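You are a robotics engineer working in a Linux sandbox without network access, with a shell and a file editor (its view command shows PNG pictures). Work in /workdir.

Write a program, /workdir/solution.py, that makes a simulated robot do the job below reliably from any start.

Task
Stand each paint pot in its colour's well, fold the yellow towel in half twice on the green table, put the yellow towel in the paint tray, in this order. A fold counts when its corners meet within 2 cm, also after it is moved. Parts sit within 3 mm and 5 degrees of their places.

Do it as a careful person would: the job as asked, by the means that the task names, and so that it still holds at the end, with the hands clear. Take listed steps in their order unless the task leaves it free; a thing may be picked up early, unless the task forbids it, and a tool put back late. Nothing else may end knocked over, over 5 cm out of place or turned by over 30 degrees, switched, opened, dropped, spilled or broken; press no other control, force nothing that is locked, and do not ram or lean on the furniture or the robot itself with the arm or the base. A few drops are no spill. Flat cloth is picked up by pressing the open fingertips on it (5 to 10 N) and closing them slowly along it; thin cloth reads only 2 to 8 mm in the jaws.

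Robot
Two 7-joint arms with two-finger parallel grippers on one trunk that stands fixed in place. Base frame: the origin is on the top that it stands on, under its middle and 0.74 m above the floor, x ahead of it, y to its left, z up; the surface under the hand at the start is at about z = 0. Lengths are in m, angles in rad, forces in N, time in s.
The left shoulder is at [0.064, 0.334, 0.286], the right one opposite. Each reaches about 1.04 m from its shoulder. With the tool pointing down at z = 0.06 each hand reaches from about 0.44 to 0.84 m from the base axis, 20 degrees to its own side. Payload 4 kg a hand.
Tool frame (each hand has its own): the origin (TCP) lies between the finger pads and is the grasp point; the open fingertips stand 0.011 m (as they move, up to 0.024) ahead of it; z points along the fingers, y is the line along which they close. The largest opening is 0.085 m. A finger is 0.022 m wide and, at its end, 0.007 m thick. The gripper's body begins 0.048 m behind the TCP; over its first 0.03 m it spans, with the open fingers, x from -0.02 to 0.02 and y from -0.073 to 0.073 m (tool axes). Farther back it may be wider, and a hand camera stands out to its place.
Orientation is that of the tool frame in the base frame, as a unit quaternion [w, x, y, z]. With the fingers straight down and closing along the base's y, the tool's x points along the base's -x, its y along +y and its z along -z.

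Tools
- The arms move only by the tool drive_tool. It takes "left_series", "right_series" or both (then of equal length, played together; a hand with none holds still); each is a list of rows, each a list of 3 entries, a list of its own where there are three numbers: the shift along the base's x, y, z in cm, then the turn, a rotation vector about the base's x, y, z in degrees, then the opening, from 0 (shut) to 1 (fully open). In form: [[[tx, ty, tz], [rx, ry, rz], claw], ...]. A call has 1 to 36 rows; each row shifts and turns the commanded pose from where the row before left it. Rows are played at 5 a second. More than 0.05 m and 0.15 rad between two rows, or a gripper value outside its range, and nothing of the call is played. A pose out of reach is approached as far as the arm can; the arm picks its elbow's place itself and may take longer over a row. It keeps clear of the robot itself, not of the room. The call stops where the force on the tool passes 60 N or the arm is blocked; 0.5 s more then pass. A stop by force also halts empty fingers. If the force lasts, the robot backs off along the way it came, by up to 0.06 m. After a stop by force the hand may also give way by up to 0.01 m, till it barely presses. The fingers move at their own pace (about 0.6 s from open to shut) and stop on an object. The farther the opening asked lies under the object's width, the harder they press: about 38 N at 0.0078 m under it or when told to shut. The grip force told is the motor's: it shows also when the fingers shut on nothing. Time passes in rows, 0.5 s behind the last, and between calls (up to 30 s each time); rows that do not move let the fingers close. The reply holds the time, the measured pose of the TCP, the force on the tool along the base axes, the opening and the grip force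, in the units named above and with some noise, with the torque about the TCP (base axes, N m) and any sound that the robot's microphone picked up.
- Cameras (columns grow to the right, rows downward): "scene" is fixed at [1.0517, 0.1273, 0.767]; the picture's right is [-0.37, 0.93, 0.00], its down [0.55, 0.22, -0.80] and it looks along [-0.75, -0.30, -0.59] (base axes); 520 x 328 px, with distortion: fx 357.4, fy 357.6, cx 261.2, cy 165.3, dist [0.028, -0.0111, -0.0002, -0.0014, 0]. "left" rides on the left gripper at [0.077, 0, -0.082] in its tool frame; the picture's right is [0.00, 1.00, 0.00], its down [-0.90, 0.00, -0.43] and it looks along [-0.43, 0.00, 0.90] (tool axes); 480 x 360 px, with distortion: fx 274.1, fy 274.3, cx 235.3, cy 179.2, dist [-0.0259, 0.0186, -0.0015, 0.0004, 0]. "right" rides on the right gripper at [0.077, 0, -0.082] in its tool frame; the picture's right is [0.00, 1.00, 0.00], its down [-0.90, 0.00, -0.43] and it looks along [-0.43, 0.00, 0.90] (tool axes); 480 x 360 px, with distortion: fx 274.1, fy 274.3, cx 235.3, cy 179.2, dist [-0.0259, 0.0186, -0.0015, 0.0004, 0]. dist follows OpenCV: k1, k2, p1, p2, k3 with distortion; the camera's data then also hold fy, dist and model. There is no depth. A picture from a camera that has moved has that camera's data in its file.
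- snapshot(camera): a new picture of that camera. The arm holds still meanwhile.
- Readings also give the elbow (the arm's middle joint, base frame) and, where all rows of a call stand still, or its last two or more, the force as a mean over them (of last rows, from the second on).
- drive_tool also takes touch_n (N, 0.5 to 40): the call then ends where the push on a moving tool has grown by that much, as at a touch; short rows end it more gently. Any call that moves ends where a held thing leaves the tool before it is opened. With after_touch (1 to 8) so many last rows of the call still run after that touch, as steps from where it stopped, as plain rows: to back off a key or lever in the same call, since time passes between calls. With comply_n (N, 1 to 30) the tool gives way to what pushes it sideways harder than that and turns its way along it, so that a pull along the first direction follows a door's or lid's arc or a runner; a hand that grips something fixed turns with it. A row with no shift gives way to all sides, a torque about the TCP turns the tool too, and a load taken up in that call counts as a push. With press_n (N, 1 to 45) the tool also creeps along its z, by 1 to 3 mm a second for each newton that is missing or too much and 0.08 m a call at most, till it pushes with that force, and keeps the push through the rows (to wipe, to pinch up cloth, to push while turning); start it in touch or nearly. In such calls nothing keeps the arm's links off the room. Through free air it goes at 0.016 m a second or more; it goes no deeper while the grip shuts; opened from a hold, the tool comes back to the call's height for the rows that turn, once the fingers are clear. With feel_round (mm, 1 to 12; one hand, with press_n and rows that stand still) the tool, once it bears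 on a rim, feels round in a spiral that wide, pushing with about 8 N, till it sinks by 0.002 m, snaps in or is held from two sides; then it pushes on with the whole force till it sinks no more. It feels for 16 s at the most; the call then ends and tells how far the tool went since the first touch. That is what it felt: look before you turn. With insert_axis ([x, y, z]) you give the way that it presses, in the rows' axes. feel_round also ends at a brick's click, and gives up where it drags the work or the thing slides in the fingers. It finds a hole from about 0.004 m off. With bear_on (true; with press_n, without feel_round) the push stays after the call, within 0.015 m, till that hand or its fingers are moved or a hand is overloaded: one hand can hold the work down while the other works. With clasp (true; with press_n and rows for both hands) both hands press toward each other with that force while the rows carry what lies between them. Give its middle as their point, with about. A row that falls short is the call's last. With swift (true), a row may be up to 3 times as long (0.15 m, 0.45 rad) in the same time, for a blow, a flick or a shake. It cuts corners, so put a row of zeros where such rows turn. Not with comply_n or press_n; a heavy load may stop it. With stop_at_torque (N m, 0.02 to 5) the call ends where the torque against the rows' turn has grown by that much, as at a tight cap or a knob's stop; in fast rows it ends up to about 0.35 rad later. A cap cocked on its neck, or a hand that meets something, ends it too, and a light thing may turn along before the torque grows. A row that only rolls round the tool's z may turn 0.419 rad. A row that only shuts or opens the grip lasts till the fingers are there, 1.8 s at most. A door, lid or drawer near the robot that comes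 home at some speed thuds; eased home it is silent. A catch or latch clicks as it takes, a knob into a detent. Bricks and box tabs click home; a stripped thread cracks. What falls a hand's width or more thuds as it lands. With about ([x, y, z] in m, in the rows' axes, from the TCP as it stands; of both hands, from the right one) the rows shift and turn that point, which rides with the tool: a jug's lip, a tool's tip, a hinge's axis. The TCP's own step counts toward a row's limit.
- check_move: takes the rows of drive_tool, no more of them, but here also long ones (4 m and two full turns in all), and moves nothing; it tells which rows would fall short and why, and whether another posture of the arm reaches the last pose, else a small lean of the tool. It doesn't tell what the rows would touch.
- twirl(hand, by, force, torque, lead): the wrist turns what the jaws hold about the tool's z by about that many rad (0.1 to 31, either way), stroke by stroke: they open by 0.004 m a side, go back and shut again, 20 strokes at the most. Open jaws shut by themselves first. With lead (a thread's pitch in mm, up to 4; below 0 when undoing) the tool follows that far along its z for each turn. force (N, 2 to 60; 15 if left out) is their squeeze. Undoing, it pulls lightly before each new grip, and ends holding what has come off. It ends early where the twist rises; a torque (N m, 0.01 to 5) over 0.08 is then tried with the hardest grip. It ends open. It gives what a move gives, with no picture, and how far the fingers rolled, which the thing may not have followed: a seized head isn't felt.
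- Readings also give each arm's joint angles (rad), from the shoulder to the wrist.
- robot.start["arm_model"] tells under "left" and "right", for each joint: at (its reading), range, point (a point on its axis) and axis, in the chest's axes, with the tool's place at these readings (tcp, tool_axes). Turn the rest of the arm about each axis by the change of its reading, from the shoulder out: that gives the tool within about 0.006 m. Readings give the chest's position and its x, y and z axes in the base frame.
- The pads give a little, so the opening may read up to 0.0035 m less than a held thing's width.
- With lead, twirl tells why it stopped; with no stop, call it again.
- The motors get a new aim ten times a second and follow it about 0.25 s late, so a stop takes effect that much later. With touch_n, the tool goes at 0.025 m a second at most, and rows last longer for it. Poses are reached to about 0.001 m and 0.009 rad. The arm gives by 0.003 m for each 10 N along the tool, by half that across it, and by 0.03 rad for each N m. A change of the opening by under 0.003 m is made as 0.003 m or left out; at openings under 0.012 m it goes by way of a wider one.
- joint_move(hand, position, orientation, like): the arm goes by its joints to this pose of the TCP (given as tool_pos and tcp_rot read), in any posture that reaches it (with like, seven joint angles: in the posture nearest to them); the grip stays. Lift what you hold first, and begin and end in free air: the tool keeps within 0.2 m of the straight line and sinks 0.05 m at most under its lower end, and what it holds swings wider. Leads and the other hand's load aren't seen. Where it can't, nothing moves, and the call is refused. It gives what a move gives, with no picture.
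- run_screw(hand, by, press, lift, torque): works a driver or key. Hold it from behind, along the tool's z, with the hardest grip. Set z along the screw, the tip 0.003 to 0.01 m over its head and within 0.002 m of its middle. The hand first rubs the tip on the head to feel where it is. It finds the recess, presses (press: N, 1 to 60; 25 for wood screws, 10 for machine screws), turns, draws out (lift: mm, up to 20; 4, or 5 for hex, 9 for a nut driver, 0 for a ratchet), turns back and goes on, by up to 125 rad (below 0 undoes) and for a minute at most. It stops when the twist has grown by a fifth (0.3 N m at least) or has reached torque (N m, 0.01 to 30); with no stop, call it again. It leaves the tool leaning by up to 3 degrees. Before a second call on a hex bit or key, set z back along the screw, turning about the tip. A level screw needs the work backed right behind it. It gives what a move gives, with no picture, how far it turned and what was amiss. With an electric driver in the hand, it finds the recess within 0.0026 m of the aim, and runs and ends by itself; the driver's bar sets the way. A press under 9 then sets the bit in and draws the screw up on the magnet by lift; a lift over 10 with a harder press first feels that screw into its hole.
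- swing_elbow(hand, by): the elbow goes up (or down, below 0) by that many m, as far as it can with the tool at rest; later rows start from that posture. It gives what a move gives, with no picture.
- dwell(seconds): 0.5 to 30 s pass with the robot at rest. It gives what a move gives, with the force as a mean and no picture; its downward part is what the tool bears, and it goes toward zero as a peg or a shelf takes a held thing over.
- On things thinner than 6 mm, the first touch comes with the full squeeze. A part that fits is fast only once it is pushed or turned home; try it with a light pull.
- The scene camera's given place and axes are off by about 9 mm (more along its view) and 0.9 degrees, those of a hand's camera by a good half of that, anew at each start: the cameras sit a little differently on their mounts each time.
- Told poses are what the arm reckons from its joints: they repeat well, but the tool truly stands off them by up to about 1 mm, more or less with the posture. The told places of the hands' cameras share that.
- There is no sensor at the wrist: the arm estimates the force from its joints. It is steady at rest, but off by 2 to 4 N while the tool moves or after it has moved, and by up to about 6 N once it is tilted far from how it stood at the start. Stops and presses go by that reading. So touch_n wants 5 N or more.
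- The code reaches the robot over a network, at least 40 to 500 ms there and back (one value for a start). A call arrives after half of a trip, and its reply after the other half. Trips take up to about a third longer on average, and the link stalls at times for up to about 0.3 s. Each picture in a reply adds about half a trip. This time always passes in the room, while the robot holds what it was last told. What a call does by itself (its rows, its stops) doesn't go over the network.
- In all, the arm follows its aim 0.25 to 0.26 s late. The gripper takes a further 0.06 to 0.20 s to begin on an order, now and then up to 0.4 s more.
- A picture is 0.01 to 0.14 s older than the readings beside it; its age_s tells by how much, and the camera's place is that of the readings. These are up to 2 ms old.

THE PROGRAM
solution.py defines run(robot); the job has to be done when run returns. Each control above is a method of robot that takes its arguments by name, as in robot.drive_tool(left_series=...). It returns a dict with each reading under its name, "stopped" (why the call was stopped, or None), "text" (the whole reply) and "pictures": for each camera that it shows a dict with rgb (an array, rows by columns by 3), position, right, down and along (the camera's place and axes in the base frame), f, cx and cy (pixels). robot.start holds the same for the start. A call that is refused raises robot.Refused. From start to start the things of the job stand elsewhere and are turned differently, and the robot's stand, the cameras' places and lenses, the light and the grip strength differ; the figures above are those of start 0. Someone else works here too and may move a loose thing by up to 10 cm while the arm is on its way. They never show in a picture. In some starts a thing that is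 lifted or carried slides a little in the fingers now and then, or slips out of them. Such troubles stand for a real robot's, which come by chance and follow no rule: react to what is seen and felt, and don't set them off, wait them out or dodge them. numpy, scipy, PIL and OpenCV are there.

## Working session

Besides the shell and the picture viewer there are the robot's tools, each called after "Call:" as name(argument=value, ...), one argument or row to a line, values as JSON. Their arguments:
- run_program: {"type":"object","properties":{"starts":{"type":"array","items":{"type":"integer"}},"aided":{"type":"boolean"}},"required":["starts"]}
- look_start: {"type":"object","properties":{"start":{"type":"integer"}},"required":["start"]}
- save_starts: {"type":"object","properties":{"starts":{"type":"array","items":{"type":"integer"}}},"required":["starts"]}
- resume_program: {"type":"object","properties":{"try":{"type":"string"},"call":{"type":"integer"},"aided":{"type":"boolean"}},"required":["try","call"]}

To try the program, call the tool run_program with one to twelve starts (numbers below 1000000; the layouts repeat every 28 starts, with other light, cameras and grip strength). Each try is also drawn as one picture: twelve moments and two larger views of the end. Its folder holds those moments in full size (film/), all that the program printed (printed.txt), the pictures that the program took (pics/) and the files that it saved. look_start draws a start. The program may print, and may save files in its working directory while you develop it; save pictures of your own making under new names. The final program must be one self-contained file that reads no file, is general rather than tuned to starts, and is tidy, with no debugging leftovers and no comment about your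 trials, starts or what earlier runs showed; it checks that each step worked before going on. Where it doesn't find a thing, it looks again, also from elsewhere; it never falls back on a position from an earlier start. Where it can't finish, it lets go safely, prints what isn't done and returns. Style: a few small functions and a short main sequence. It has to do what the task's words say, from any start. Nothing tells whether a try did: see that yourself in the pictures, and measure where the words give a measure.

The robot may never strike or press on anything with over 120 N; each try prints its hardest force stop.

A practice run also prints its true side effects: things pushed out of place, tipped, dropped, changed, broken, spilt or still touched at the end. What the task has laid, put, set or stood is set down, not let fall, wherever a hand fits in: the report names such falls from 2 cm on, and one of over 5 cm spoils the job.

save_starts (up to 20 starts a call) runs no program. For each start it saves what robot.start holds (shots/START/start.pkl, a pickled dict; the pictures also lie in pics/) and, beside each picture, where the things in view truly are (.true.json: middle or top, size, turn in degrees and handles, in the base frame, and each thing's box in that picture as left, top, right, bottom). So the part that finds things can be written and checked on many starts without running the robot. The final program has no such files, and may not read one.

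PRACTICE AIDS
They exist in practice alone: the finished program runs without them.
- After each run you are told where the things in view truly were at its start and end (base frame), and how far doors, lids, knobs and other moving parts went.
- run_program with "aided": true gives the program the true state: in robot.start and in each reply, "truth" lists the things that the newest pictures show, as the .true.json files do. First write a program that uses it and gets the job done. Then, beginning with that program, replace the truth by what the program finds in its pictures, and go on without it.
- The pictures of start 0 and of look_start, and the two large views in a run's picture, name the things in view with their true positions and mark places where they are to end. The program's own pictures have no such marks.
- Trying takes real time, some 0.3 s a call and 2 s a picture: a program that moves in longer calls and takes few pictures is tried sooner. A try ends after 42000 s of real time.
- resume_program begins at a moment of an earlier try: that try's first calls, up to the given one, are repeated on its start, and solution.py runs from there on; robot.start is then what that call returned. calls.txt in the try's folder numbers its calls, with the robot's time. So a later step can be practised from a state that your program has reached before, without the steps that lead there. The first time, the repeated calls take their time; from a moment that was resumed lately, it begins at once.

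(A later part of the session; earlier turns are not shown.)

```bash
cd /workdir; sed -n 1,260p dev/p3_pots.py
```

```text
# ---------------------------------------------------------------- looking about

CAMERA, SIGHT = np.array([0.077, 0.0, -0.082]), np.array([-0.29, 0.0, 0.957])
BALL = unit(np.array([p for p in np.ndindex(3, 3, 3) if p != (1, 1, 1)]) - 1.0)


def view_pose(arms, hand, xy, height, twist=None):
    """The cost and pose for seeing xy from a height, with the last joint near twist; (inf, None) without one."""
    poses = np.array([pose_at(xy, 0, yaw, tilt) for yaw in range(0, 360, 15) for tilt in (0, 12, -12, 25, -25, 38, 50)])
    axes = tool_axes(poses)
    sight = axes @ SIGHT
    poses[:, :3] += sight * height / sight[:, 2:] - axes @ CAMERA
    if twist is None:
        twist = arms.twist(hand, arms.pose(hand))
    costs = np.abs(poses[:, 4]) / 12 + np.abs(arms.twist(hand, poses) - twist) / 60
    costs[arms.room(hand, poses, 1.0, other=arms.rest_pose(other_hand(hand))) < 0.006] = np.inf
    return (costs.min(), poses[np.argmin(costs)]) if np.isfinite(costs.min()) else (np.inf, None)


class Eyes:
    """Looks through the cameras and keeps what they have shown of the tray and the pots."""

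    def __init__(self, arms):
        self.arms = arms
        self.mounts = {camera: np.zeros(6) for camera in HANDS + ("scene",)}
        self.balance = {camera: (0, 0, 5) for camera in self.mounts}
        self.tray = self.palette = None
        self.pots, self.seated = {}, set()
        self.hand = HANDS[0]

    def robot_parts(self, camera):
        """Convex bodies for the parts of the robot that may stand in a camera's way."""
        arms, balls, fingers = self.arms, [TRUNK], []
        for hand in HANDS:
            pose, half = arms.pose(hand), arms.gap(hand) / 2
            own = arm_balls(hand, pose, arms.opening[hand], np.array(arms.reading[hand + "_elbow"]))
            balls.append(own[21:] if hand == camera else own)
            tip = finger_length(2 * half / FULL_GAP) + 0.001
            boxes = (0.012, [half - 0.0005, half + 0.011], [-0.02, tip]), (0.02, [half, 0.075], [-0.06, -0.012])
            fingers += [carried(pose, np.array([[x, side * y, z] for x in (-wide, wide) for y in ys for z in zs]))
                        for side in (1, -1) for wide, ys, zs in boxes]
        return fingers + [ball[:3] + ball[3] * BALL for ball in np.vstack(balls)]

    def picture(self, camera):
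        data = self.arms.robot.snapshot(camera=camera)["pictures"][camera]
        picture = Picture(data, self.mounts[camera], self.robot_parts(camera), self.balance[camera])
        self.balance[camera] = picture.balance
        return picture

    def look(self, xy, height, hands=HANDS, twist=None):
        """A hand camera's picture of a place, or None where no hand gets a view of it."""
        views = [(*view_pose(self.arms, hand, xy, height, twist), hand) for hand in hands]
        for _, pose, hand in sorted(views, key=lambda view: view[0] + (view[2] != self.hand)):
            if pose is not None and not self.arms.go(hand, pose, 1.0):
                self.hand = hand
                return self.picture(hand)
        return None

    def find_workplace(self):
        """Finds table and tray roughly in the scene camera's picture."""
        for attempt in range(3):
            picture = self.picture("scene")
            table_score, self.arms.table = find_table(picture)
            tray_score, self.tray = find_tray(picture, Rectangle(self.arms.table.middle, 0, [0.5, 0.5]),
                                              range(0, 360, 5), 0.006)
            self.note_towel(picture)
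            if table_score > 0.25 and tray_score > 0.35:
                return
            self.arms.rest(HANDS[attempt % 2])
        raise GiveUp("the green table with the paint tray was not found")

    def tray_in(self, picture):
        """The share of the tray's edges that a picture shows, and the place where they fit best."""
        fits = []
        for flip in (0, 180):
            _, tray = find_tray(picture, Rectangle(self.tray.middle, 0, [0.11, 0.11]),
                                self.tray.yaw + flip + np.arange(-12, 13, 1.5), 0.002)
            place, share, count = fit_edges(lambda numbers: [tray_edges(picture, numbers, self.seated)], tray.place(),
                                            np.array([0.01, 0.01, 3]), (5, 3))
            fits.append((share * (count > 90), place))
        return best_of(fits)

    def calibrate(self):
        """Measures the tray, the table's front edge and how the hand cameras sit, from views with the hands turned."""
        views = []
        for hand in sorted(HANDS, key=lambda hand: distance(SHOULDER[hand][:2], self.tray.middle)):
            for twist in (0, -110, 110):
                picture = self.look(self.tray.world([0.02, -0.06]), 0.33, [hand], twist)
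                share, place = (0, None) if picture is None else self.tray_in(picture)
                if picture is not None:
                    views.append((hand, picture))
                if share > 0.3:
                    self.tray = Rectangle(place[:2], place[2], TRAY_HALF)
        pictures = [picture for _, picture in views]

        def model(numbers):
            mounts = dict(zip(HANDS, numbers[3:].reshape(2, 6)))
            return [tray_edges(picture.remount(mounts[hand]), numbers[:3], self.seated) for hand, picture in views]

        spread = np.r_[0.01, 0.01, 2, np.tile([0.004] * 3 + [0.008] * 3, 2)]
        fits = [fit_edges(model, np.r_[self.tray.world(slip * (WELLS[1] - WELLS[0])), self.tray.yaw, np.zeros(12)],
                          spread, (10, 7, 5, 3, 2, 2)) for slip in (0, -1, 1)] if views else []
        share, numbers = best_of((share, numbers) for numbers, share, _ in fits)
        if share < 0.6:
            raise GiveUp("the hand cameras did not find the paint tray")
        model(numbers)
        self.tray = Rectangle(numbers[:2], numbers[2], TRAY_HALF)
        self.mounts.update(zip(HANDS, numbers[3:].reshape(2, 6)))
        if self.palette is None:
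            self.read_labels(pictures)
        self.measure_front_edge(pictures)

    def survey(self):
        """Finds table, tray and towel, and the pots that are in view meanwhile."""
        self.find_workplace()
        self.calibrate()
        heap = self.arms.things["towel"]
        picture = self.look(heap[:, :2].mean(0), 0.4) if len(heap) else None
        if picture is not None:
            self.note_towel(picture)
            self.note_pots(picture)

    def read_labels(self, pictures):
        points = raised(self.tray.world(LABELS[:, None] + [[-0.007, 0], [0, 0], [0.007, 0]]), TRAY_TOP)
        colours, seen = map(np.array, zip(*[picture.look_at(points) for picture in pictures]))
        if not seen.any((0, 2)).all():
            raise GiveUp("not all the wells' colours could be seen")
        self.palette = np.array([np.median(colours[:, k][seen[:, k]], 0) for k in range(len(WELLS))])

    def measure_front_edge(self, pictures):
        """Shifts and turns the table to where the green ends in these pictures."""
        table, ends = self.arms.table, []
        grid = np.mgrid[-0.5:0.5:0.01, -0.07:0.07:0.001].transpose(1, 2, 0)[..., ::-1] + [TABLE_HALF[0], 0]
        for picture in pictures:
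            colours, seen = picture.look_at(raised(table.world(grid), 0))
            green = is_green(colours) & seen
            last = np.maximum(grid.shape[1] - 1 - np.argmax(ndimage.binary_opening(green, np.ones((1, 6)))[:, ::-1], 1), 0)
            ends += [grid[row, k] for row, k in enumerate(last) if k < grid.shape[1] - 8 and seen[row, k:k + 8].all()]
        if len(ends) > 20:
            x, y = np.transpose(ends)
            slope, shift = least_squares(lambda line: line[0] * y + line[1] - x, [0, np.median(x)], loss="cauchy",
                                         f_scale=0.002).x
            self.arms.table = Rectangle(table.world([shift + 0.001 - TABLE_HALF[0], 0]),
                                        table.yaw - np.degrees(slope), TABLE_HALF)

    def follow_tray(self, picture):
        """Measures the tray anew in a close picture; False if it is no longer where it stood."""
        place, share, count = fit_edges(lambda numbers: [tray_edges(picture, numbers, self.seated)], self.tray.place(),
                                        np.array([0.004, 0.004, 0.3]), (9, 4, 2))
        found = share > 0.5 and count > 20
        if found:
            self.tray = Rectangle(place[:2], place[2], TRAY_HALF)
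            for number in self.seated:
                self.keep(number, self.well(number))
        return found

    def well(self, number):
        """A pot as it stands in its well."""
        return Pot(raised(self.tray.world(WELLS[number]), TRAY_FLOOR + POT_HEIGHT / 2))

    def note_towel(self, picture):
        """Keeps the hands off the heap that the towel lies in."""
        grid = self.arms.table.world(plan_grid(self.arms.table, 0.003))
        colours, seen = picture.look_at(raised(grid, 0.025))
        heap = largest_patch(ndimage.binary_closing(is_yellow(colours) & seen & (self.tray.depth(grid) < 0), iterations=4))
        depth = ndimage.distance_transform_edt(heap)[::8, ::8] * 0.003
        radii = np.minimum(0.02 + 0.7 * depth[depth > 0], 0.085)
        self.arms.things["towel"] = np.c_[raised(grid[::8, ::8][depth > 0], 0), radii]

    def masks(self, picture):
        """The pots' colours in a picture, without the label and the well that share each."""
        masks = pot_masks(picture, self.palette)
        for number, (label, well) in enumerate(zip(LABELS, WELLS)):
            shapes = [Rectangle(label, 0, LABEL_HALF + 0.002).corners()]
            if number not in self.seated:
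                shapes.append(well + (WELL_RADIUS + 0.002) * direction(np.arange(0, 360, 30)))
            for shape in shapes:
                masks[number][:, picture.shadow(raised(self.tray.world(shape), TRAY_TOP))] = False
        return masks

    def keep(self, number, pot):
        """Notes where a pot is, or with None that it is not known."""
        self.pots.pop(number, None), self.arms.things.pop(number, None)
        if pot is not None:
            self.pots[number], self.arms.things[number] = pot, pot.balls()

    def fallen(self):
        """The known pots that do not stand on the table."""
        return {number for number, pot in self.pots.items() if pot.axis[2] < 0.95 or self.tray.depth(pot.middle) > 0
                or pot.middle[2] > POT_HEIGHT / 2 + 0.006}

    def confirm(self, number, picture):
        """True if a close picture shows the pot, which is then measured in it with its neighbours."""
        if number in self.note_pots(picture):
            return True
        pot = self.pots[number]
        score, moved = fit_pot([(picture, self.masks(picture)[number])],
                               lambda shift: Pot(pot.middle + raised(shift, 0), pot.axis), [0, 0], [0.004] * 2, 0.005)
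        self.keep(number, moved)
        return score > 0.35

    def check_seated(self, numbers, picture):
        """Counts these pots as seated where a picture shows them in their wells; True if all are."""
        self.seated.update(numbers)
        self.follow_tray(picture)
        masks = self.masks(picture)
        for number in numbers:
            well = self.well(number)
            score, pot = fit_pot([(picture, masks[number])], lambda shift: Pot(well.middle + raised(shift, 0)), [0, 0],
                                 [0.004] * 2, 0.004, POT_HEIGHT)
            self.keep(number, well)
            if score < 0.25 or distance(pot.middle, well.middle) > 0.003:
                self.seated.remove(number)
                self.keep(number, None)
        return self.seated.issuperset(numbers)

    def note_pots(self, picture):
        """Notes the pots that stand on the table in a picture; gives their numbers."""
        masks, found = self.masks(picture), []
        for number in set(range(len(WELLS))) - self.seated - self.fallen():
            score, pot = standing_pot(picture, masks[number], self.arms.table)
            if score > 0.45 and self.tray.depth(pot.middle) < 0:
                self.keep(number, pot)
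                found.append(number)
        return found

    def inspect(self, number, xy):
        """Measures a pot that may have fallen over near xy from two sides; None if it is not there."""
        first = self.look(xy, 0.24)
        if first is None or not colour_patches(first, self.masks(first)[number], self.arms.table):
            return None
        twist = self.arms.twist(self.hand, self.arms.pose(self.hand))
        second = self.look(xy, 0.24, [self.hand], twist - np.copysign(120, twist)) or first
        views = [(picture, self.masks(picture)[number]) for picture in (first, second)]
        patches = [colour_patches(*view, self.arms.table) for view in views]
        crossings = sorted((crossing(first.position, a, second.position, b) for a in patches[0] for b in patches[1]),
                           key=lambda pair: pair[0])
        score, pot = best_of(fallen_pot(views, middle) for miss, middle in crossings[:3]
                             if miss < 0.012 and -0.01 < middle[2] < 0.11)
        return pot if score > 0.35 else None

    def search(self, number, near=None):
        """Looks for a pot near where it was, then where the scene camera shows its colour, then all over the table."""
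        self.keep(number, None)
        if near is not None:
            self.keep(number, self.inspect(number, near))
        if number in self.pots:
            return
        scene, table = self.picture("scene"), self.arms.table
        hints = [middle[:2] for middle in colour_patches(scene, pot_masks(scene, self.palette)[number], table)
                 if self.tray.depth(middle) < 0.0]
        places = [table.world([x, y]) for y in (-0.45, -0.15, 0.15, 0.45) for x in (0.22, 0.0, -0.2)]
        suspects = []
        for xy in hints[:3] + sorted(places, key=lambda xy: 0 if near is None else distance(xy, near)):
            picture = self.look(xy, 0.34)
            if picture is not None:
                if number in self.note_pots(picture):
                    return
```

```bash
cd /workdir; sed -n 260,490p dev/p3_pots.py; cat dev/devlog.py dev/hooks_pots.py dev/exp11.py
```

```text
                    return
                masks = self.masks(picture)[number]
                suspects += [(overlap(picture, masks, Pot(middle)), middle[:2])
                             for middle in colour_patches(picture, masks, table)]
        for _, xy in sorted(suspects, key=lambda suspect: -suspect[0])[:4]:
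            if number not in self.pots:
                self.keep(number, self.inspect(number, xy))


# ---------------------------------------------------------------- the pots

POT_OPENING, POT_GRIP, CARRY_HEIGHT = 0.62, 0.3, 0.062
Move = namedtuple("Move", "cost hand take put target")


def holding_poses(pot, yaws):
    """Poses that hold a pot by its lid, and for each how far the hand leans against the pot's axis."""
    yaws, against = [grid.ravel() for grid in np.meshgrid(yaws, np.arange(-168, 181, 12))]
    tilts = wrap(against + np.degrees(np.arctan2(direction(yaws) @ pot.axis[:2], pot.axis[2])))
    poses = np.c_[np.tile(pot.rim(POT_HEIGHT - LID_HEIGHT / 2, 0, 0), (len(yaws), 1)), yaws, tilts, 0 * yaws]
    poses[:, :3] -= 0.01 * tool_axes(poses)[..., 2]
    lowest = pot.hull()[:, 2].min() + 0.004 + TIP * np.cos(np.radians(tilts)) + 0.011 * np.abs(np.sin(np.radians(tilts)))
    poses[:, 2] = np.maximum(poses[:, 2], lowest)
    return poses[np.abs(tilts) <= 61], against[np.abs(tilts) <= 61]


def holds(arms, number, pot, yaws=None):
    """The best way to hold a pot at a place, as (cost, pose), for each hand and lean against the pot's axis."""
    if yaws is None:
        yaws = np.arange(0, 360, 15) if abs(pot.axis[2]) > 0.99 else heading(pot.axis) + np.array([0, 180])
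    (poses, against), best = holding_poses(pot, yaws), {}
    for hand in HANDS:
        resting = arms.rest_pose(other_hand(hand))
        room = np.min([arms.room(hand, poses + [0, 0, rise, 0, 0, 0], POT_OPENING, [number], resting)
                       for rise in (0, 0.03, CARRY_HEIGHT)], 0)
        costs = (np.abs(poses[:, 4]) / 12 + 400 * np.maximum(0.012 - room, 0) + np.abs(arms.twist(hand, poses)) / 90
                 + distance(poses[:, :2], SHOULDER[hand][:2]))
        for k in sorted(np.flatnonzero(room > 0.001), key=lambda k: -costs[k]):
            best[hand, against[k]] = costs[k], poses[k]
    return best


def transfer(takes, puts, target):
    """The cheapest move that takes and puts with the same grip."""
    return min((Move(takes[key][0] + puts[key][0], key[0], takes[key][1], puts[key][1], target)
                for key in takes if key in puts), key=lambda move: move.cost, default=None)


def free_spots(arms, eyes, number):
    """Places on the table with room for a pot, the nearest to it first."""
    spots = arms.table.world(plan_grid(arms.table, 0.05).reshape(-1, 2))
    others = np.vstack([TRUNK] + [balls for name, balls in arms.things.items() if name != number])
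    clear = ball_gap(raised(raised(spots, 0.02), 0.02)[:, None], others) > 0.035
    spots = spots[clear & (arms.table.depth(spots) > 0.07) & (eyes.tray.depth(spots) < -0.06)]
    return spots[np.argsort(distance(spots, eyes.pots[number].middle[:2]))]


def plan_move(arms, eyes, number):
    """Into the well if one grip can do that, else upright to a handier spot, else laid so that it can be stood up."""
    pot, well = eyes.pots[number], eyes.well(number)
    takes, at_well = holds(arms, number, pot), holds(arms, number, well, eyes.tray.yaw + np.array([0, 180]))
    direct = transfer(takes, at_well, well) if pot.axis[2] > 0.9 else None
    if direct or not takes:
        return direct

    def by_way_of(stops, onward):
        ways = []
        for stop in stops:
            there = holds(arms, number, stop)
            first = transfer(takes, there, stop)
            second = first and transfer(there, onward(stop), None)
            if second:
                ways.append(first._replace(cost=first.cost + second.cost + 10 * distance(stop.middle, pot.middle)))
            if len(ways) == 8:
                break
        return min(ways, key=lambda way: way.cost, default=None)

    spots = free_spots(arms, eyes, number)
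    return by_way_of((upright(spot) for spot in spots), lambda stop: at_well) or by_way_of(
        (Pot(raised(spot, LID_RADIUS), axis) for spot in spots[:20] for axis in raised(direction(np.r_[:360:45]), 0)),
        lambda stop: holds(arms, number, upright(stop.middle[:2])))


def in_hand(pot, pose):
    axes = tool_axes(pose)
    return Pot((pot.middle - pose[:3]) @ axes, pot.axis @ axes)


def held_at(held, pose):
    axes = tool_axes(pose)
    return Pot(pose[:3] + axes @ held.middle, axes @ held.axis)


def pose_for(held, target, near):
    """The pose close to near that brings a held pot onto target."""
    turn = Rotation.align_vectors([target.axis], [held_at(held, near).axis])[0].as_matrix()
    pose = np.r_[near[:3], tool_angles(turn @ tool_axes(near), near[3])]
    pose[:3] += target.middle - held_at(held, pose).middle
    return pose


def measure_held(view, held, pose):
    """How the pot sits in the hand now; it may have slid or turned between the pads."""
    lid, down = held.rim(POT_HEIGHT - LID_HEIGHT / 2, 0, 0), -tool_axes(pose)[2]

    def slid(numbers):
        turn = Rotation.from_rotvec([0, numbers[3], 0]).as_matrix()
        return held_at(Pot(lid + turn @ (held.middle - lid) + numbers[:3], turn @ held.axis), pose)

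    score, pot = fit_pot([view], slid, np.zeros(4), [0.0007, 0.0007, 0.0007, 0.01], 0.002)
    other_score, other = best_of(fit_pot([view], slid, np.r_[drop * down, turn], [0.004, 0.001, 0.004, 0.15], 0.004)
                                 for drop in (0, 0.005, 0.01) for turn in (0, -0.25, 0.25))
    return in_hand(other if other_score > 1.2 * score else pot, pose)


def holding_pot(arms, hand):
    return 0.0275 < arms.gap(hand) < 0.038


def let_go(arms, hand):
    arms.load.pop(hand, None)
    arms.grip({hand: POT_OPENING})
    arms.move(hand, lifted(arms.pose(hand), CARRY_HEIGHT), step=0.03)


def reach_pot(arms, eyes, number):
    """Brings an open hand over a pot and makes sure that it is there; gives the planned move, or None."""
    for _ in range(4):
        if number not in eyes.pots:
            eyes.search(number)
        move = plan_move(arms, eyes, number) if number in eyes.pots else None
        if move is None or arms.go(move.hand, lifted(move.take, CARRY_HEIGHT), POT_OPENING, 0.12):
            return None
        expected, eyes.hand = eyes.pots[number].middle, move.hand
        if not eyes.confirm(number, eyes.picture(move.hand)):
            eyes.search(number, expected[:2])
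            continue
        shift = eyes.pots[number].middle - expected
        move.take[:3] += shift
        if np.linalg.norm(shift) < 0.015 and arms.room(move.hand, move.take, None, [number], False)[0] > -0.003:
            return move
    return None


def lower_pot(arms, hand, goal, height):
    """Lines the pot up at a height over goal and lowers it till it touches; True if it came all the way down."""
    arms.move(hand, lifted(goal, height + 0.02), lifted(goal, height + 0.001), step=0.03)
    arms.move(hand, lifted(goal, height))
    arms.move(hand, lifted(goal, -0.003), step=0.005, touch_n=6)
    return arms.pose(hand)[2] - goal[2] < 0.007


def put_pot(arms, eyes, number, move, held):
    """Carries the held pot to the move's target and sets it down; False if it is not there in the end."""
    hand, target = move.hand, move.target
    into_well = eyes.tray.depth(target.middle) > 0
    hovers = [lifted(move.put, CARRY_HEIGHT) + np.r_[aside * into_well * eyes.tray.axes[1], 0, 0, 0, 0]
              for aside in (0.055, -0.055, 0)]
    hover = next((pose for pose in hovers if arms.room(hand, pose)[0] > 0), hovers[-1])
    for attempt in range(3):
        if arms.travel(hand, hover, lowest=hover[2]) or not holding_pot(arms, hand):
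            return False
        picture = eyes.picture(hand)
        held = measure_held((picture, eyes.masks(picture)[number]), held, arms.pose(hand))
        picture.hide([held_at(held, arms.pose(hand)).hull(0.003)])
        if into_well:
            if not eyes.follow_tray(picture):
                return False
            target = eyes.well(number)
        goal = pose_for(held, target, move.put)
        down = lower_pot(arms, hand, goal, TRAY_TOP if into_well else 0.01)
        if into_well and attempt and not down and holding_pot(arms, hand):
            arms.play({hand: np.array([arms.pose(hand)] * 3)}, press_n=8, feel_round=3, insert_axis=[0, 0, -1])
            down = arms.pose(hand)[2] - goal[2] < 0.007
        if down and holding_pot(arms, hand):
            let_go(arms, hand)
            eyes.keep(number, target)
            if into_well:
                eyes.check_seated([number], eyes.picture(hand))
            return number in eyes.seated or not into_well
    return False


def move_pot(arms, eyes, number):
    """Moves a pot one step towards its well; False if that did not work."""
    move = reach_pot(arms, eyes, number)
    if move is None:
        return False
    hand, pot = move.hand, eyes.pots[number]
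    arms.move(hand, lifted(move.take, 0.03), step=0.02)
    arms.move(hand, move.take, step=0.005, touch_n=10)
    if distance(arms.pose(hand)[:3], move.take[:3]) < 0.006:
        arms.grip({hand: POT_GRIP})
    taken_at = arms.pose(hand)
    if holding_pot(arms, hand):
        held = in_hand(pot, taken_at)
        held.middle[1] = held.axis[1] = 0
        arms.load[hand] = held.balls()
        eyes.keep(number, None)
        if put_pot(arms, eyes, number, move, held):
            return True
    astray = holding_pot(arms, hand)
    if astray and not arms.travel(hand, lifted(taken_at, 0.03), lowest=taken_at[2] + CARRY_HEIGHT):
        lower_pot(arms, hand, taken_at, 0.01)
    let_go(arms, hand)
    near = arms.pose(hand)[:2]
    if astray:
        eyes.survey()
    eyes.search(number, near)
    return False


def fill_wells(arms, eyes):
    """Stands every pot in its well, starting at the robot's end of the row."""
    effort = np.zeros(len(WELLS))
    while True:
        waiting = [number for number in range(len(WELLS)) if number not in eyes.seated]
        if not waiting:
            picture = eyes.look(eyes.tray.world([0, -0.08]), 0.36)
            if picture is None or eyes.check_seated(range(len(WELLS)), picture):
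                return
            effort += 0.5
            continue
        number = min(waiting, key=lambda k: int(effort[k]))
        if effort[number] >= 4:
            raise GiveUp(f"{len(waiting)} of the pots could not be stood in their wells")
        effort[number] += 0.15 if move_pot(arms, eyes, number) else 0.5

# ---------------------------------------------------------------- DEV ONLY
import os, time, pickle, re, traceback
np.set_printoptions(precision=4,suppress=True,linewidth=200)
_T0=time.time()
try: START=int(re.search(r'start(\d+)',os.getcwd()).group(1))
except Exception: START=-1
def log(*a):
    with open('log.txt','a') as f: print(*a,file=f)
class Spy:
    """logs every call and keeps pictures with the truth"""
    def __init__(s,robot):
        s._r=robot; s.start=robot.start; s.Refused=robot.Refused; s.truth=robot.start.get('truth'); s.n=0; s.last=dict(robot.start); s.tag=''
    def __getattr__(s,name):
        def call(**kw):
            rep=getattr(s._r,name)(**kw); s.n+=1
            if rep.get('truth'): s.truth=rep['truth']
            s.last.update({k:v for k,v in rep.items() if k not in('pictures','truth')})
            if name=='snapshot':
                p=rep['pictures'][kw['camera']]
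                pickle.dump(dict(pic={k:v for k,v in p.items() if k!='rgb'},png=cv2.imencode('.png',p['rgb'][:,:,::-1])[1],truth=rep.get('truth'),reading={k:v for k,v in s.last.items() if k not in ('pictures','truth','arm_model')},camera=kw['camera'],tag=s.tag),open('s%03d_%s.pkl'%(s.n,kw['camera']),'wb'))
                log('[%d] snap'%s.n,kw['camera'],s.tag)
            elif name=='drive_tool':
                for h in HANDS:
                    if h+'_series' in kw:
                        log('[%d] t=%.1f r=%.0f'%(s.n,rep['clock'],time.time()-_T0),h[0].upper(),len(kw[h+'_series']),{k:v for k,v in kw.items() if 'series' not in k} or '',rep[h+'_tool_pos'],'F',rep[h+'_force'],'gap',rep[h+'_finger_gap'],'q',np.round(rep[h+'_joint angles'],1).tolist(),(rep['stopped'] or '')[:110],[str(v)[:120] for k,v in rep.items() if 'reach' in k or 'sound' in k or 'micro' in k] or '')
            return rep
        return call
    def thing(s,name):
        t=[t for t in s.truth if t['name']==name and 'centre' in t]
        return t[0] if t else None
    def show(s,label=''):
        t=s.thing('yellow towel')
        if t is None: log('TOWEL not in view'); return None
        c=np.array(t['own_corners'])
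        log('TOWEL',label,c.tolist(),'open',t['lies_open'],'top',t['top_z'],'sides',np.round([np.linalg.norm(c[i]-c[(i+1)%4]) for i in range(4)],3),'diag',np.round([np.linalg.norm(c[0]-c[2]),np.linalg.norm(c[1]-c[3])],3),{k:v for k,v in t.items() if k not in('name','own_corners','lies_open','top_z','box','corners')})
        return c
def true_world(arms,truth):
    tr=[t for t in truth if t['name']=='paint tray' and 'centre' in t][0]
    tray=Rectangle(tr['centre'][:2],tr['yaw']-90,[0.175,0.136])
    arms.table=Rectangle(tray.world([-0.135,-0.31]),tray.yaw,[0.34,0.59])
    for t in truth:
        if 'pot' in t['name']: arms.things[t['name']]=balls_along(t['centre'][:2]+[0.012],t['centre'][:2]+[0.033],2,0.02)
    return tray

NAMES='black green teal blue purple pink red orange yellow'.split()
SPY=None
def tpot(k):
    t=SPY.thing(NAMES[k]+' paint pot') if SPY.truth else None
    return None if t is None else np.r_[t['centre'],t['tilt']]
def hook(owner,name,after=None,before=None):
    f=owner[name] if isinstance(owner,dict) else getattr(owner,name)
    def g(*a,**k):
        if before: before(*a,**k)
        r=f(*a,**k)
        if after: after(r,*a,**k)
        return r
    owner.__setitem__(name,g) if isinstance(owner,dict) else setattr(owner,name,g)
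def _cal(r,e):
    log('CAL tray',e.tray.place(),'table',e.arms.table.place(),'front',e.tray.local(e.arms.table.world([0.34,0])),'mounts',e.mounts['left'],e.mounts['right'],'\n',e.palette.round(2).tolist())
    pickle.dump(dict(mounts=e.mounts,palette=e.palette,tray=e.tray.place(),table=e.arms.table.place()),open('cal.pkl','wb'))
hook(Eyes,'calibrate',_cal)
hook(Eyes,'confirm',lambda r,e,k,p:log('CONFIRM',NAMES[k],r,e.pots[k].middle,e.pots[k].axis,'true',tpot(k)),lambda e,k,p:None)
hook(Eyes,'inspect',lambda r,e,k,xy:log('INSPECT',NAMES[k],xy,None if r is None else (r.middle,r.axis),'true',tpot(k)))
hook(Eyes,'search',None,lambda e,k,near=None:log('SEARCH',NAMES[k],near))
hook(Eyes,'note_pots',lambda r,e,p:log('NOTED',[(NAMES[k],None if tpot(k) is None else round(1000*distance(tpot(k)[:2],e.pots[k].middle[:2]),1)) for k in r]))
hook(Eyes,'follow_tray',lambda r,e,p:log('TRAY',r,e.tray.place()))
hook(Eyes,'check_seated',lambda r,e,ks,p:log('SEATED',list(ks),r,sorted(e.seated)))
hook(globals(),'plan_move',lambda r,a,e,k:log('PLAN',NAMES[k],r and (round(r.cost,1),r.hand,r.take.round(3),r.put.round(3),r.target.axis)))
def _held(r,view,held,pose):
    log('HELD',held.middle,held.axis,'->',r.middle-held.middle,r.axis-held.axis); pickle.dump(dict(held=(held.middle,held.axis),pose=pose),open('held%03d.pkl'%SPY.n,'wb'))
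hook(globals(),'measure_held',_held)
hook(globals(),'lower_pot',lambda r,a,h,goal,height:log('LOWER',r,goal,a.pose(h)-goal))
hook(globals(),'move_pot',lambda r,a,e,k:log('MOVED',NAMES[k],r,tpot(k),'t=%.0f'%a.reading['clock']))
_fit=fit_pot
def fit_pot(*a,**k):
    r=_fit(*a,**k)
    if len(a)>5: log('  seat score %.2f'%r[0],r[1].middle)
    return r
_fe=fit_edges
def fit_edges(model,guess,spread,reaches):
    r=_fe(model,guess,spread,reaches)
    if len(guess)==15 or (len(guess)==3): log('  edges',len(guess),r[0][:3],'share %.2f'%r[1],r[2])
    return r
DROPS={1:[2,6],9:[4],15:[1,7],5:[0,5],3:[8,3],24:[2]}.get(START,[])
_play=Arms.play
def play(self,paths,openings=None,**kw):
    h=list(paths)[0]
    if h in self.load and len(paths[h])>7 and self.now in DROPS:
        DROPS.remove(self.now); k=int(len(paths[h])*self.random.uniform(0.3,0.95)); _play(self,{h:paths[h][:k]})
        self.move(h,self.pose(h)+[0,0,0,0,35 if self.pose(h)[4]<=0 else -35,0]); self.grip({h:0.62}); self.grip({h:0.3}); log('TEST DROP',self.pose(h)); return 'the held thing left the tool'
    return _play(self,paths,openings,**kw)
Arms.play=play
hook(globals(),'move_pot',None,lambda a,e,k:setattr(a,'now',k))
def run(robot):
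    global SPY
    SPY=robot=Spy(robot); arms=Arms(robot); eyes=Eyes(arms)
    try:
        eyes.survey(); fill_wells(arms,eyes); print('done t=%.0f'%arms.reading['clock'])
    except GiveUp as e: log('GIVEUP',e); print(e)
```

```bash
cd /workdir; ls runs | grep 016; cat dev/lab.py; d=$(ls -d runs/016*start15* ); ls $d | head -30; grep -n -E "CAL|PLAN|CONFIRM|HELD|TRAY|LOWER|SEATED|MOVED" $d/log.txt | cut -c1-220 | head -70
```

```text
016_start1
016_start12
016_start14
016_start15
016_start18
016_start19
016_start24
016_start3
016_start5
016_start6
016_start8
016_start9
import sys,glob,pickle,json,re
sys.path.insert(0,'/workdir/dev')
from viz import *
import numpy as np
np.set_printoptions(precision=4,suppress=True,linewidth=200)
def source(*parts):
    g={}
    exec(compile('\n'.join(open('/workdir/dev/'+p).read() for p in parts),'src','exec'),g); return g
def start(n):
    s=pickle.load(open(f'/workdir/shots/{n}/start.pkl','rb'))
    s['truths']={c:json.load(open(f'/workdir/shots/{n}/pics/000_{c}.true.json'))['things'] for c in ('scene','left','right')}
    return s
NAMES='yellow orange red pink purple blue teal green black'.split()
def true_tray(truth):
    t=[t for t in truth if t['name']=='paint tray' and 'centre' in t]
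    return None if not t else np.r_[t[0]['centre'][:2],t[0]['yaw']-90]
def true_pots(truth): return {t['name'].split()[0]:t for t in truth if 'paint pot' in t['name']}
cal.pkl
calls.txt
film
film.png
held031.pkl
held036.pkl
held065.pkl
held070.pkl
held085.pkl
held090.pkl
held096.pkl
held139.pkl
held144.pkl
held162.pkl
held167.pkl
held181.pkl
held186.pkl
held208.pkl
held213.pkl
held227.pkl
held232.pkl
held262.pkl
held267.pkl
held281.pkl
held286.pkl
log.txt
pics
printed.txt
s001_scene.pkl
s004_left.pkl
31:CAL tray [ 0.2886  0.11   -1.645 ] table [ 0.1524 -0.205  -1.6847] front [ 0.2129 -0.3191] mounts [ 0.0006  0.0002  0.0042  0.0008  0.0116 -0.0317] [ 0.0061 -0.0014  0.0049  0.0063  0.0088 -0.0347] 
41:PLAN black (np.float64(2.4), 'right', array([  0.114,  -0.651,   0.052, 105.   ,   0.   ,   0.   ]), array([  0.136,   0.014,   0.057, 178.355,   0.   ,   0.   ]), array([0., 0., 1.]))
45:CONFIRM black True [ 0.1125 -0.6531  0.0235] [0. 0. 1.] true [ 0.112 -0.651  0.024  0.   ]
51:HELD [-0.0012  0.      0.0283] [ 0.008  0.    -1.   ] -> [-0.0002  0.0022  0.0014] [0.21  0.    0.024]
53:TRAY True [ 0.2875  0.1043 -1.8671]
57:LOWER False [  0.1291   0.0111   0.0578 178.355   12.5913   0.    ] [ 0.0002 -0.0004  0.0183  0.0757  0.0438  0.4027]
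60:HELD [-0.0015  0.0022  0.0297] [ 0.218   0.     -0.9759] -> [-0.0005 -0.0009  0.0029] [-0.2131  0.     -0.024 ]
62:TRAY True [ 0.2895  0.1055 -2.2178]
66:LOWER True [  0.1373   0.0121   0.0612 178.355    0.2789   0.    ] [ 0.0002 -0.     -0.0036  0.0415 -0.0449  0.3405]
71:TRAY True [ 0.2908  0.1047 -2.4709]
73:SEATED [0] True [0]
74:MOVED black True [0.135 0.012 0.029 0.   ] t=115
75:PLAN green (np.float64(2.6), 'right', array([  0.194,  -0.619,   0.052, 120.   ,   0.   ,   0.   ]), array([  0.174,   0.009,   0.057, 177.529,   0.   ,   0.   ]), array([0., 0., 1.]))
79:CONFIRM green True [ 0.1955 -0.6156  0.0235] [0. 0. 1.] true [ 0.194 -0.614  0.024  0.   ]
96:MOVED green False [ 0.366 -0.142  0.024  0.   ] t=145
97:PLAN green (np.float64(1.6), 'right', array([  0.367,  -0.142,   0.048, 210.   ,  -1.015,   0.   ]), array([  0.174,   0.009,   0.057, 177.529,   0.   ,   0.   ]), array([0., 0., 1.]))
101:CONFIRM green True [ 0.3677 -0.1429  0.0235] [0. 0. 1.] true [ 0.366 -0.142  0.024  0.   ]
107:HELD [-0.0004  0.      0.0286] [-0.0179  0.     -0.9998] -> [ 0.0044  0.0024 -0.0009] [0.151  0.     0.0087]
109:TRAY True [ 0.2892  0.1072 -2.2293]
113:LOWER False [  0.1652   0.0141   0.0554 177.5291   7.6474   0.    ] [ 0.0004 -0.0003  0.0222  0.303   0.1521  0.1967]
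116:HELD [0.004  0.0024 0.0277] [ 0.1331  0.     -0.9911] -> [-0.0003 -0.      0.0001] [-0.0032  0.     -0.0004]
118:TRAY True [ 0.2885  0.1078 -2.3536]
122:LOWER False [  0.1646   0.0148   0.0556 177.5291   7.4603   0.    ] [ 0.0004  0.0004  0.0234  0.1653 -0.1248 -0.1478]
128:TRAY True [ 0.2879  0.1091 -2.6675]
130:SEATED [1] True [0, 1]
131:MOVED green True [0.17  0.015 0.029 0.   ] t=185
132:PLAN teal (np.float64(3.3), 'right', array([  0.075,  -0.579,   0.052,  90.   , -12.   ,   0.   ]), array([  0.21 ,   0.012,   0.057, 177.332, -12.   ,   0.   ]), array([0., 0., 1.]))
136:CONFIRM teal True [ 0.0723 -0.5757  0.0235] [0. 0. 1.] true [ 0.072 -0.574  0.024  0.   ]
142:HELD [0.0034 0.     0.028 ] [-0.2136  0.     -0.9769] -> [ 0.004   0.0023 -0.0001] [ 0.2079  0.     -0.0231]
144:TRAY True [ 0.2874  0.1106 -2.6883]
148:LOWER False [  0.2004   0.0165   0.0565 177.3325  -0.3253   0.    ] [ 0.0008  0.0004  0.0147 -0.0815 -0.0238 -0.2208]
151:HELD [0.0075 0.0023 0.028 ] [-0.0057  0.     -1.    ] -> [-0.0007  0.0002 -0.0004] [ 0.03   -0.      0.0003]
153:TRAY True [ 0.2851  0.1118 -3.0967]
157:LOWER False [  0.1973   0.0184   0.0559 177.3325   1.3964   0.    ] [-0.      0.0002  0.0224  0.032  -0.0221 -0.0316]
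161:HELD [0.0067 0.0024 0.0276] [ 0.0244 -0.     -0.9997] -> [-0.0006 -0.0001 -0.0002] [0.0389 0.     0.0017]
163:TRAY True [ 0.2829  0.1135 -3.5088]
167:LOWER False [  0.194    0.0205   0.0554 177.3325   3.6268   0.    ] [ 0.0007  0.0006  0.0134 -0.0841  0.1577  0.0238]
173:LOWER True [  0.0731  -0.5783   0.0516  90.3942 -12.3321   0.1203] [-0.0007  0.      0.0016 -0.2293 -0.0083 -0.1381]
206:CAL tray [ 0.2804  0.1189 -2.2367] table [ 0.1585 -0.205  -0.288 ] front [ 0.2306 -0.3168] mounts [-0.0018 -0.0005  0.0038  0.0031  0.0019 -0.0113] [ 0.0039 -0.0007  0.005   0.0041 -0.0016 -0.0106] 
217:MOVED teal False [ 0.073 -0.569  0.024  0.   ] t=332
218:PLAN teal (np.float64(3.7), 'right', array([  0.074,  -0.572,   0.048,  90.   , -12.334,   0.   ]), array([  0.204,   0.021,   0.057, 177.763, -12.   ,   0.   ]), array([0., 0., 1.]))
222:CONFIRM teal True [ 0.0736 -0.5709  0.0235] [0. 0. 1.] true [ 0.073 -0.569  0.024  0.   ]
228:HELD [0.0041 0.     0.0276] [-0.2136  0.     -0.9769] -> [ 0.0035  0.0017 -0.0002] [ 0.2093  0.     -0.0231]
230:TRAY True [ 0.2799  0.1183 -2.4507]
234:LOWER False [  0.1932   0.0231   0.0559 177.7633  -0.2452   0.    ] [ 0.0003 -0.0006  0.0154 -0.0548  0.2452  0.    ]
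237:HELD [0.0076 0.0017 0.0274] [-0.0043  0.     -1.    ] -> [-0.0005  0.     -0.0004] [ 0.025  -0.      0.0002]
239:TRAY True [ 0.2788  0.1186 -2.6052]
243:LOWER False [  0.1916   0.0237   0.0554 177.7633   1.1878   0.    ] [ 0.0013 -0.0009  0.0151 -0.0522  0.3058  0.1993]
249:TRAY True [ 0.2765  0.1195 -2.9641]
251:SEATED [2] True [0, 1, 2]
252:MOVED teal True [0.195 0.024 0.029 0.   ] t=374
258:PLAN blue (np.float64(1.6), 'right', array([  0.361,  -0.583,   0.052, 135.   ,   0.   ,   0.   ]), array([  0.234,   0.021,   0.057, 177.036,   0.   ,   0.   ]), array([0., 0., 1.]))
262:CONFIRM blue True [ 0.3615 -0.5833  0.0235] [0. 0. 1.] true [ 0.36  -0.582  0.024  0.   ]
268:HELD [0.0001 0.     0.0296] [ 0.0045  0.     -1.    ] -> [-0.0007  0.0018  0.0016] [ 0.2086 -0.      0.023 ]
270:TRAY True [ 0.2769  0.1205 -2.9638]
274:LOWER False [  0.2283   0.0243   0.0591 177.0359  12.3016   0.    ] [ 0.0002 -0.0006  0.0183  0.0992 -0.1238  0.1555]
277:HELD [-0.0006  0.0018  0.0312] [ 0.2131 -0.     -0.977 ] -> [ 0.0021 -0.0001 -0.0017] [-0.0413  0.     -0.0081]
279:TRAY True [ 0.2768  0.1204 -2.9512]
283:LOWER False [  0.2276   0.0241   0.0573 177.0359   9.8897   0.    ] [ 0.0011 -0.0013  0.0194 -0.3755 -0.3638 -0.0482]
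289:TRAY True [ 0.2774  0.1222 -2.9985]
291:SEATED [3] True [0, 1, 2, 3]
292:MOVED blue True [0.233 0.025 0.029 0.   ] t=420
293:PLAN purple (np.float64(1.6), 'right', array([  0.301,  -0.651,   0.052, 120.   ,   0.   ,   0.   ]), array([  0.272,   0.022,   0.057, 177.001,   0.   ,   0.   ]), array([0., 0., 1.]))
297:CONFIRM purple True [ 0.2999 -0.6527  0.0235] [0. 0. 1.] true [ 0.299 -0.651  0.024  0.   ]
303:HELD [-0.      0.      0.0289] [-0.0022  0.     -1.    ] -> [-0.0015  0.0018  0.0021] [ 0.2309 -0.      0.0265]
305:TRAY True [ 0.2775  0.1232 -3.0398]
309:LOWER False [  0.2667   0.025    0.059  177.0015  13.2226   0.    ] [ 0.0001 -0.0004  0.0175 -0.2608 -0.2454 -0.2554]
312:HELD [-0.0015  0.0018  0.031 ] [ 0.2287 -0.     -0.9735] -> [ 0.0033 -0.0003 -0.0021] [-0.0631  0.     -0.0127]
314:TRAY True [ 0.2775  0.124  -2.918 ]
318:LOWER False [  0.266    0.0255   0.0567 177.0015   9.5316   0.    ] [ 0.0003 -0.0007  0.01    0.2472  0.2267  0.1102]
```

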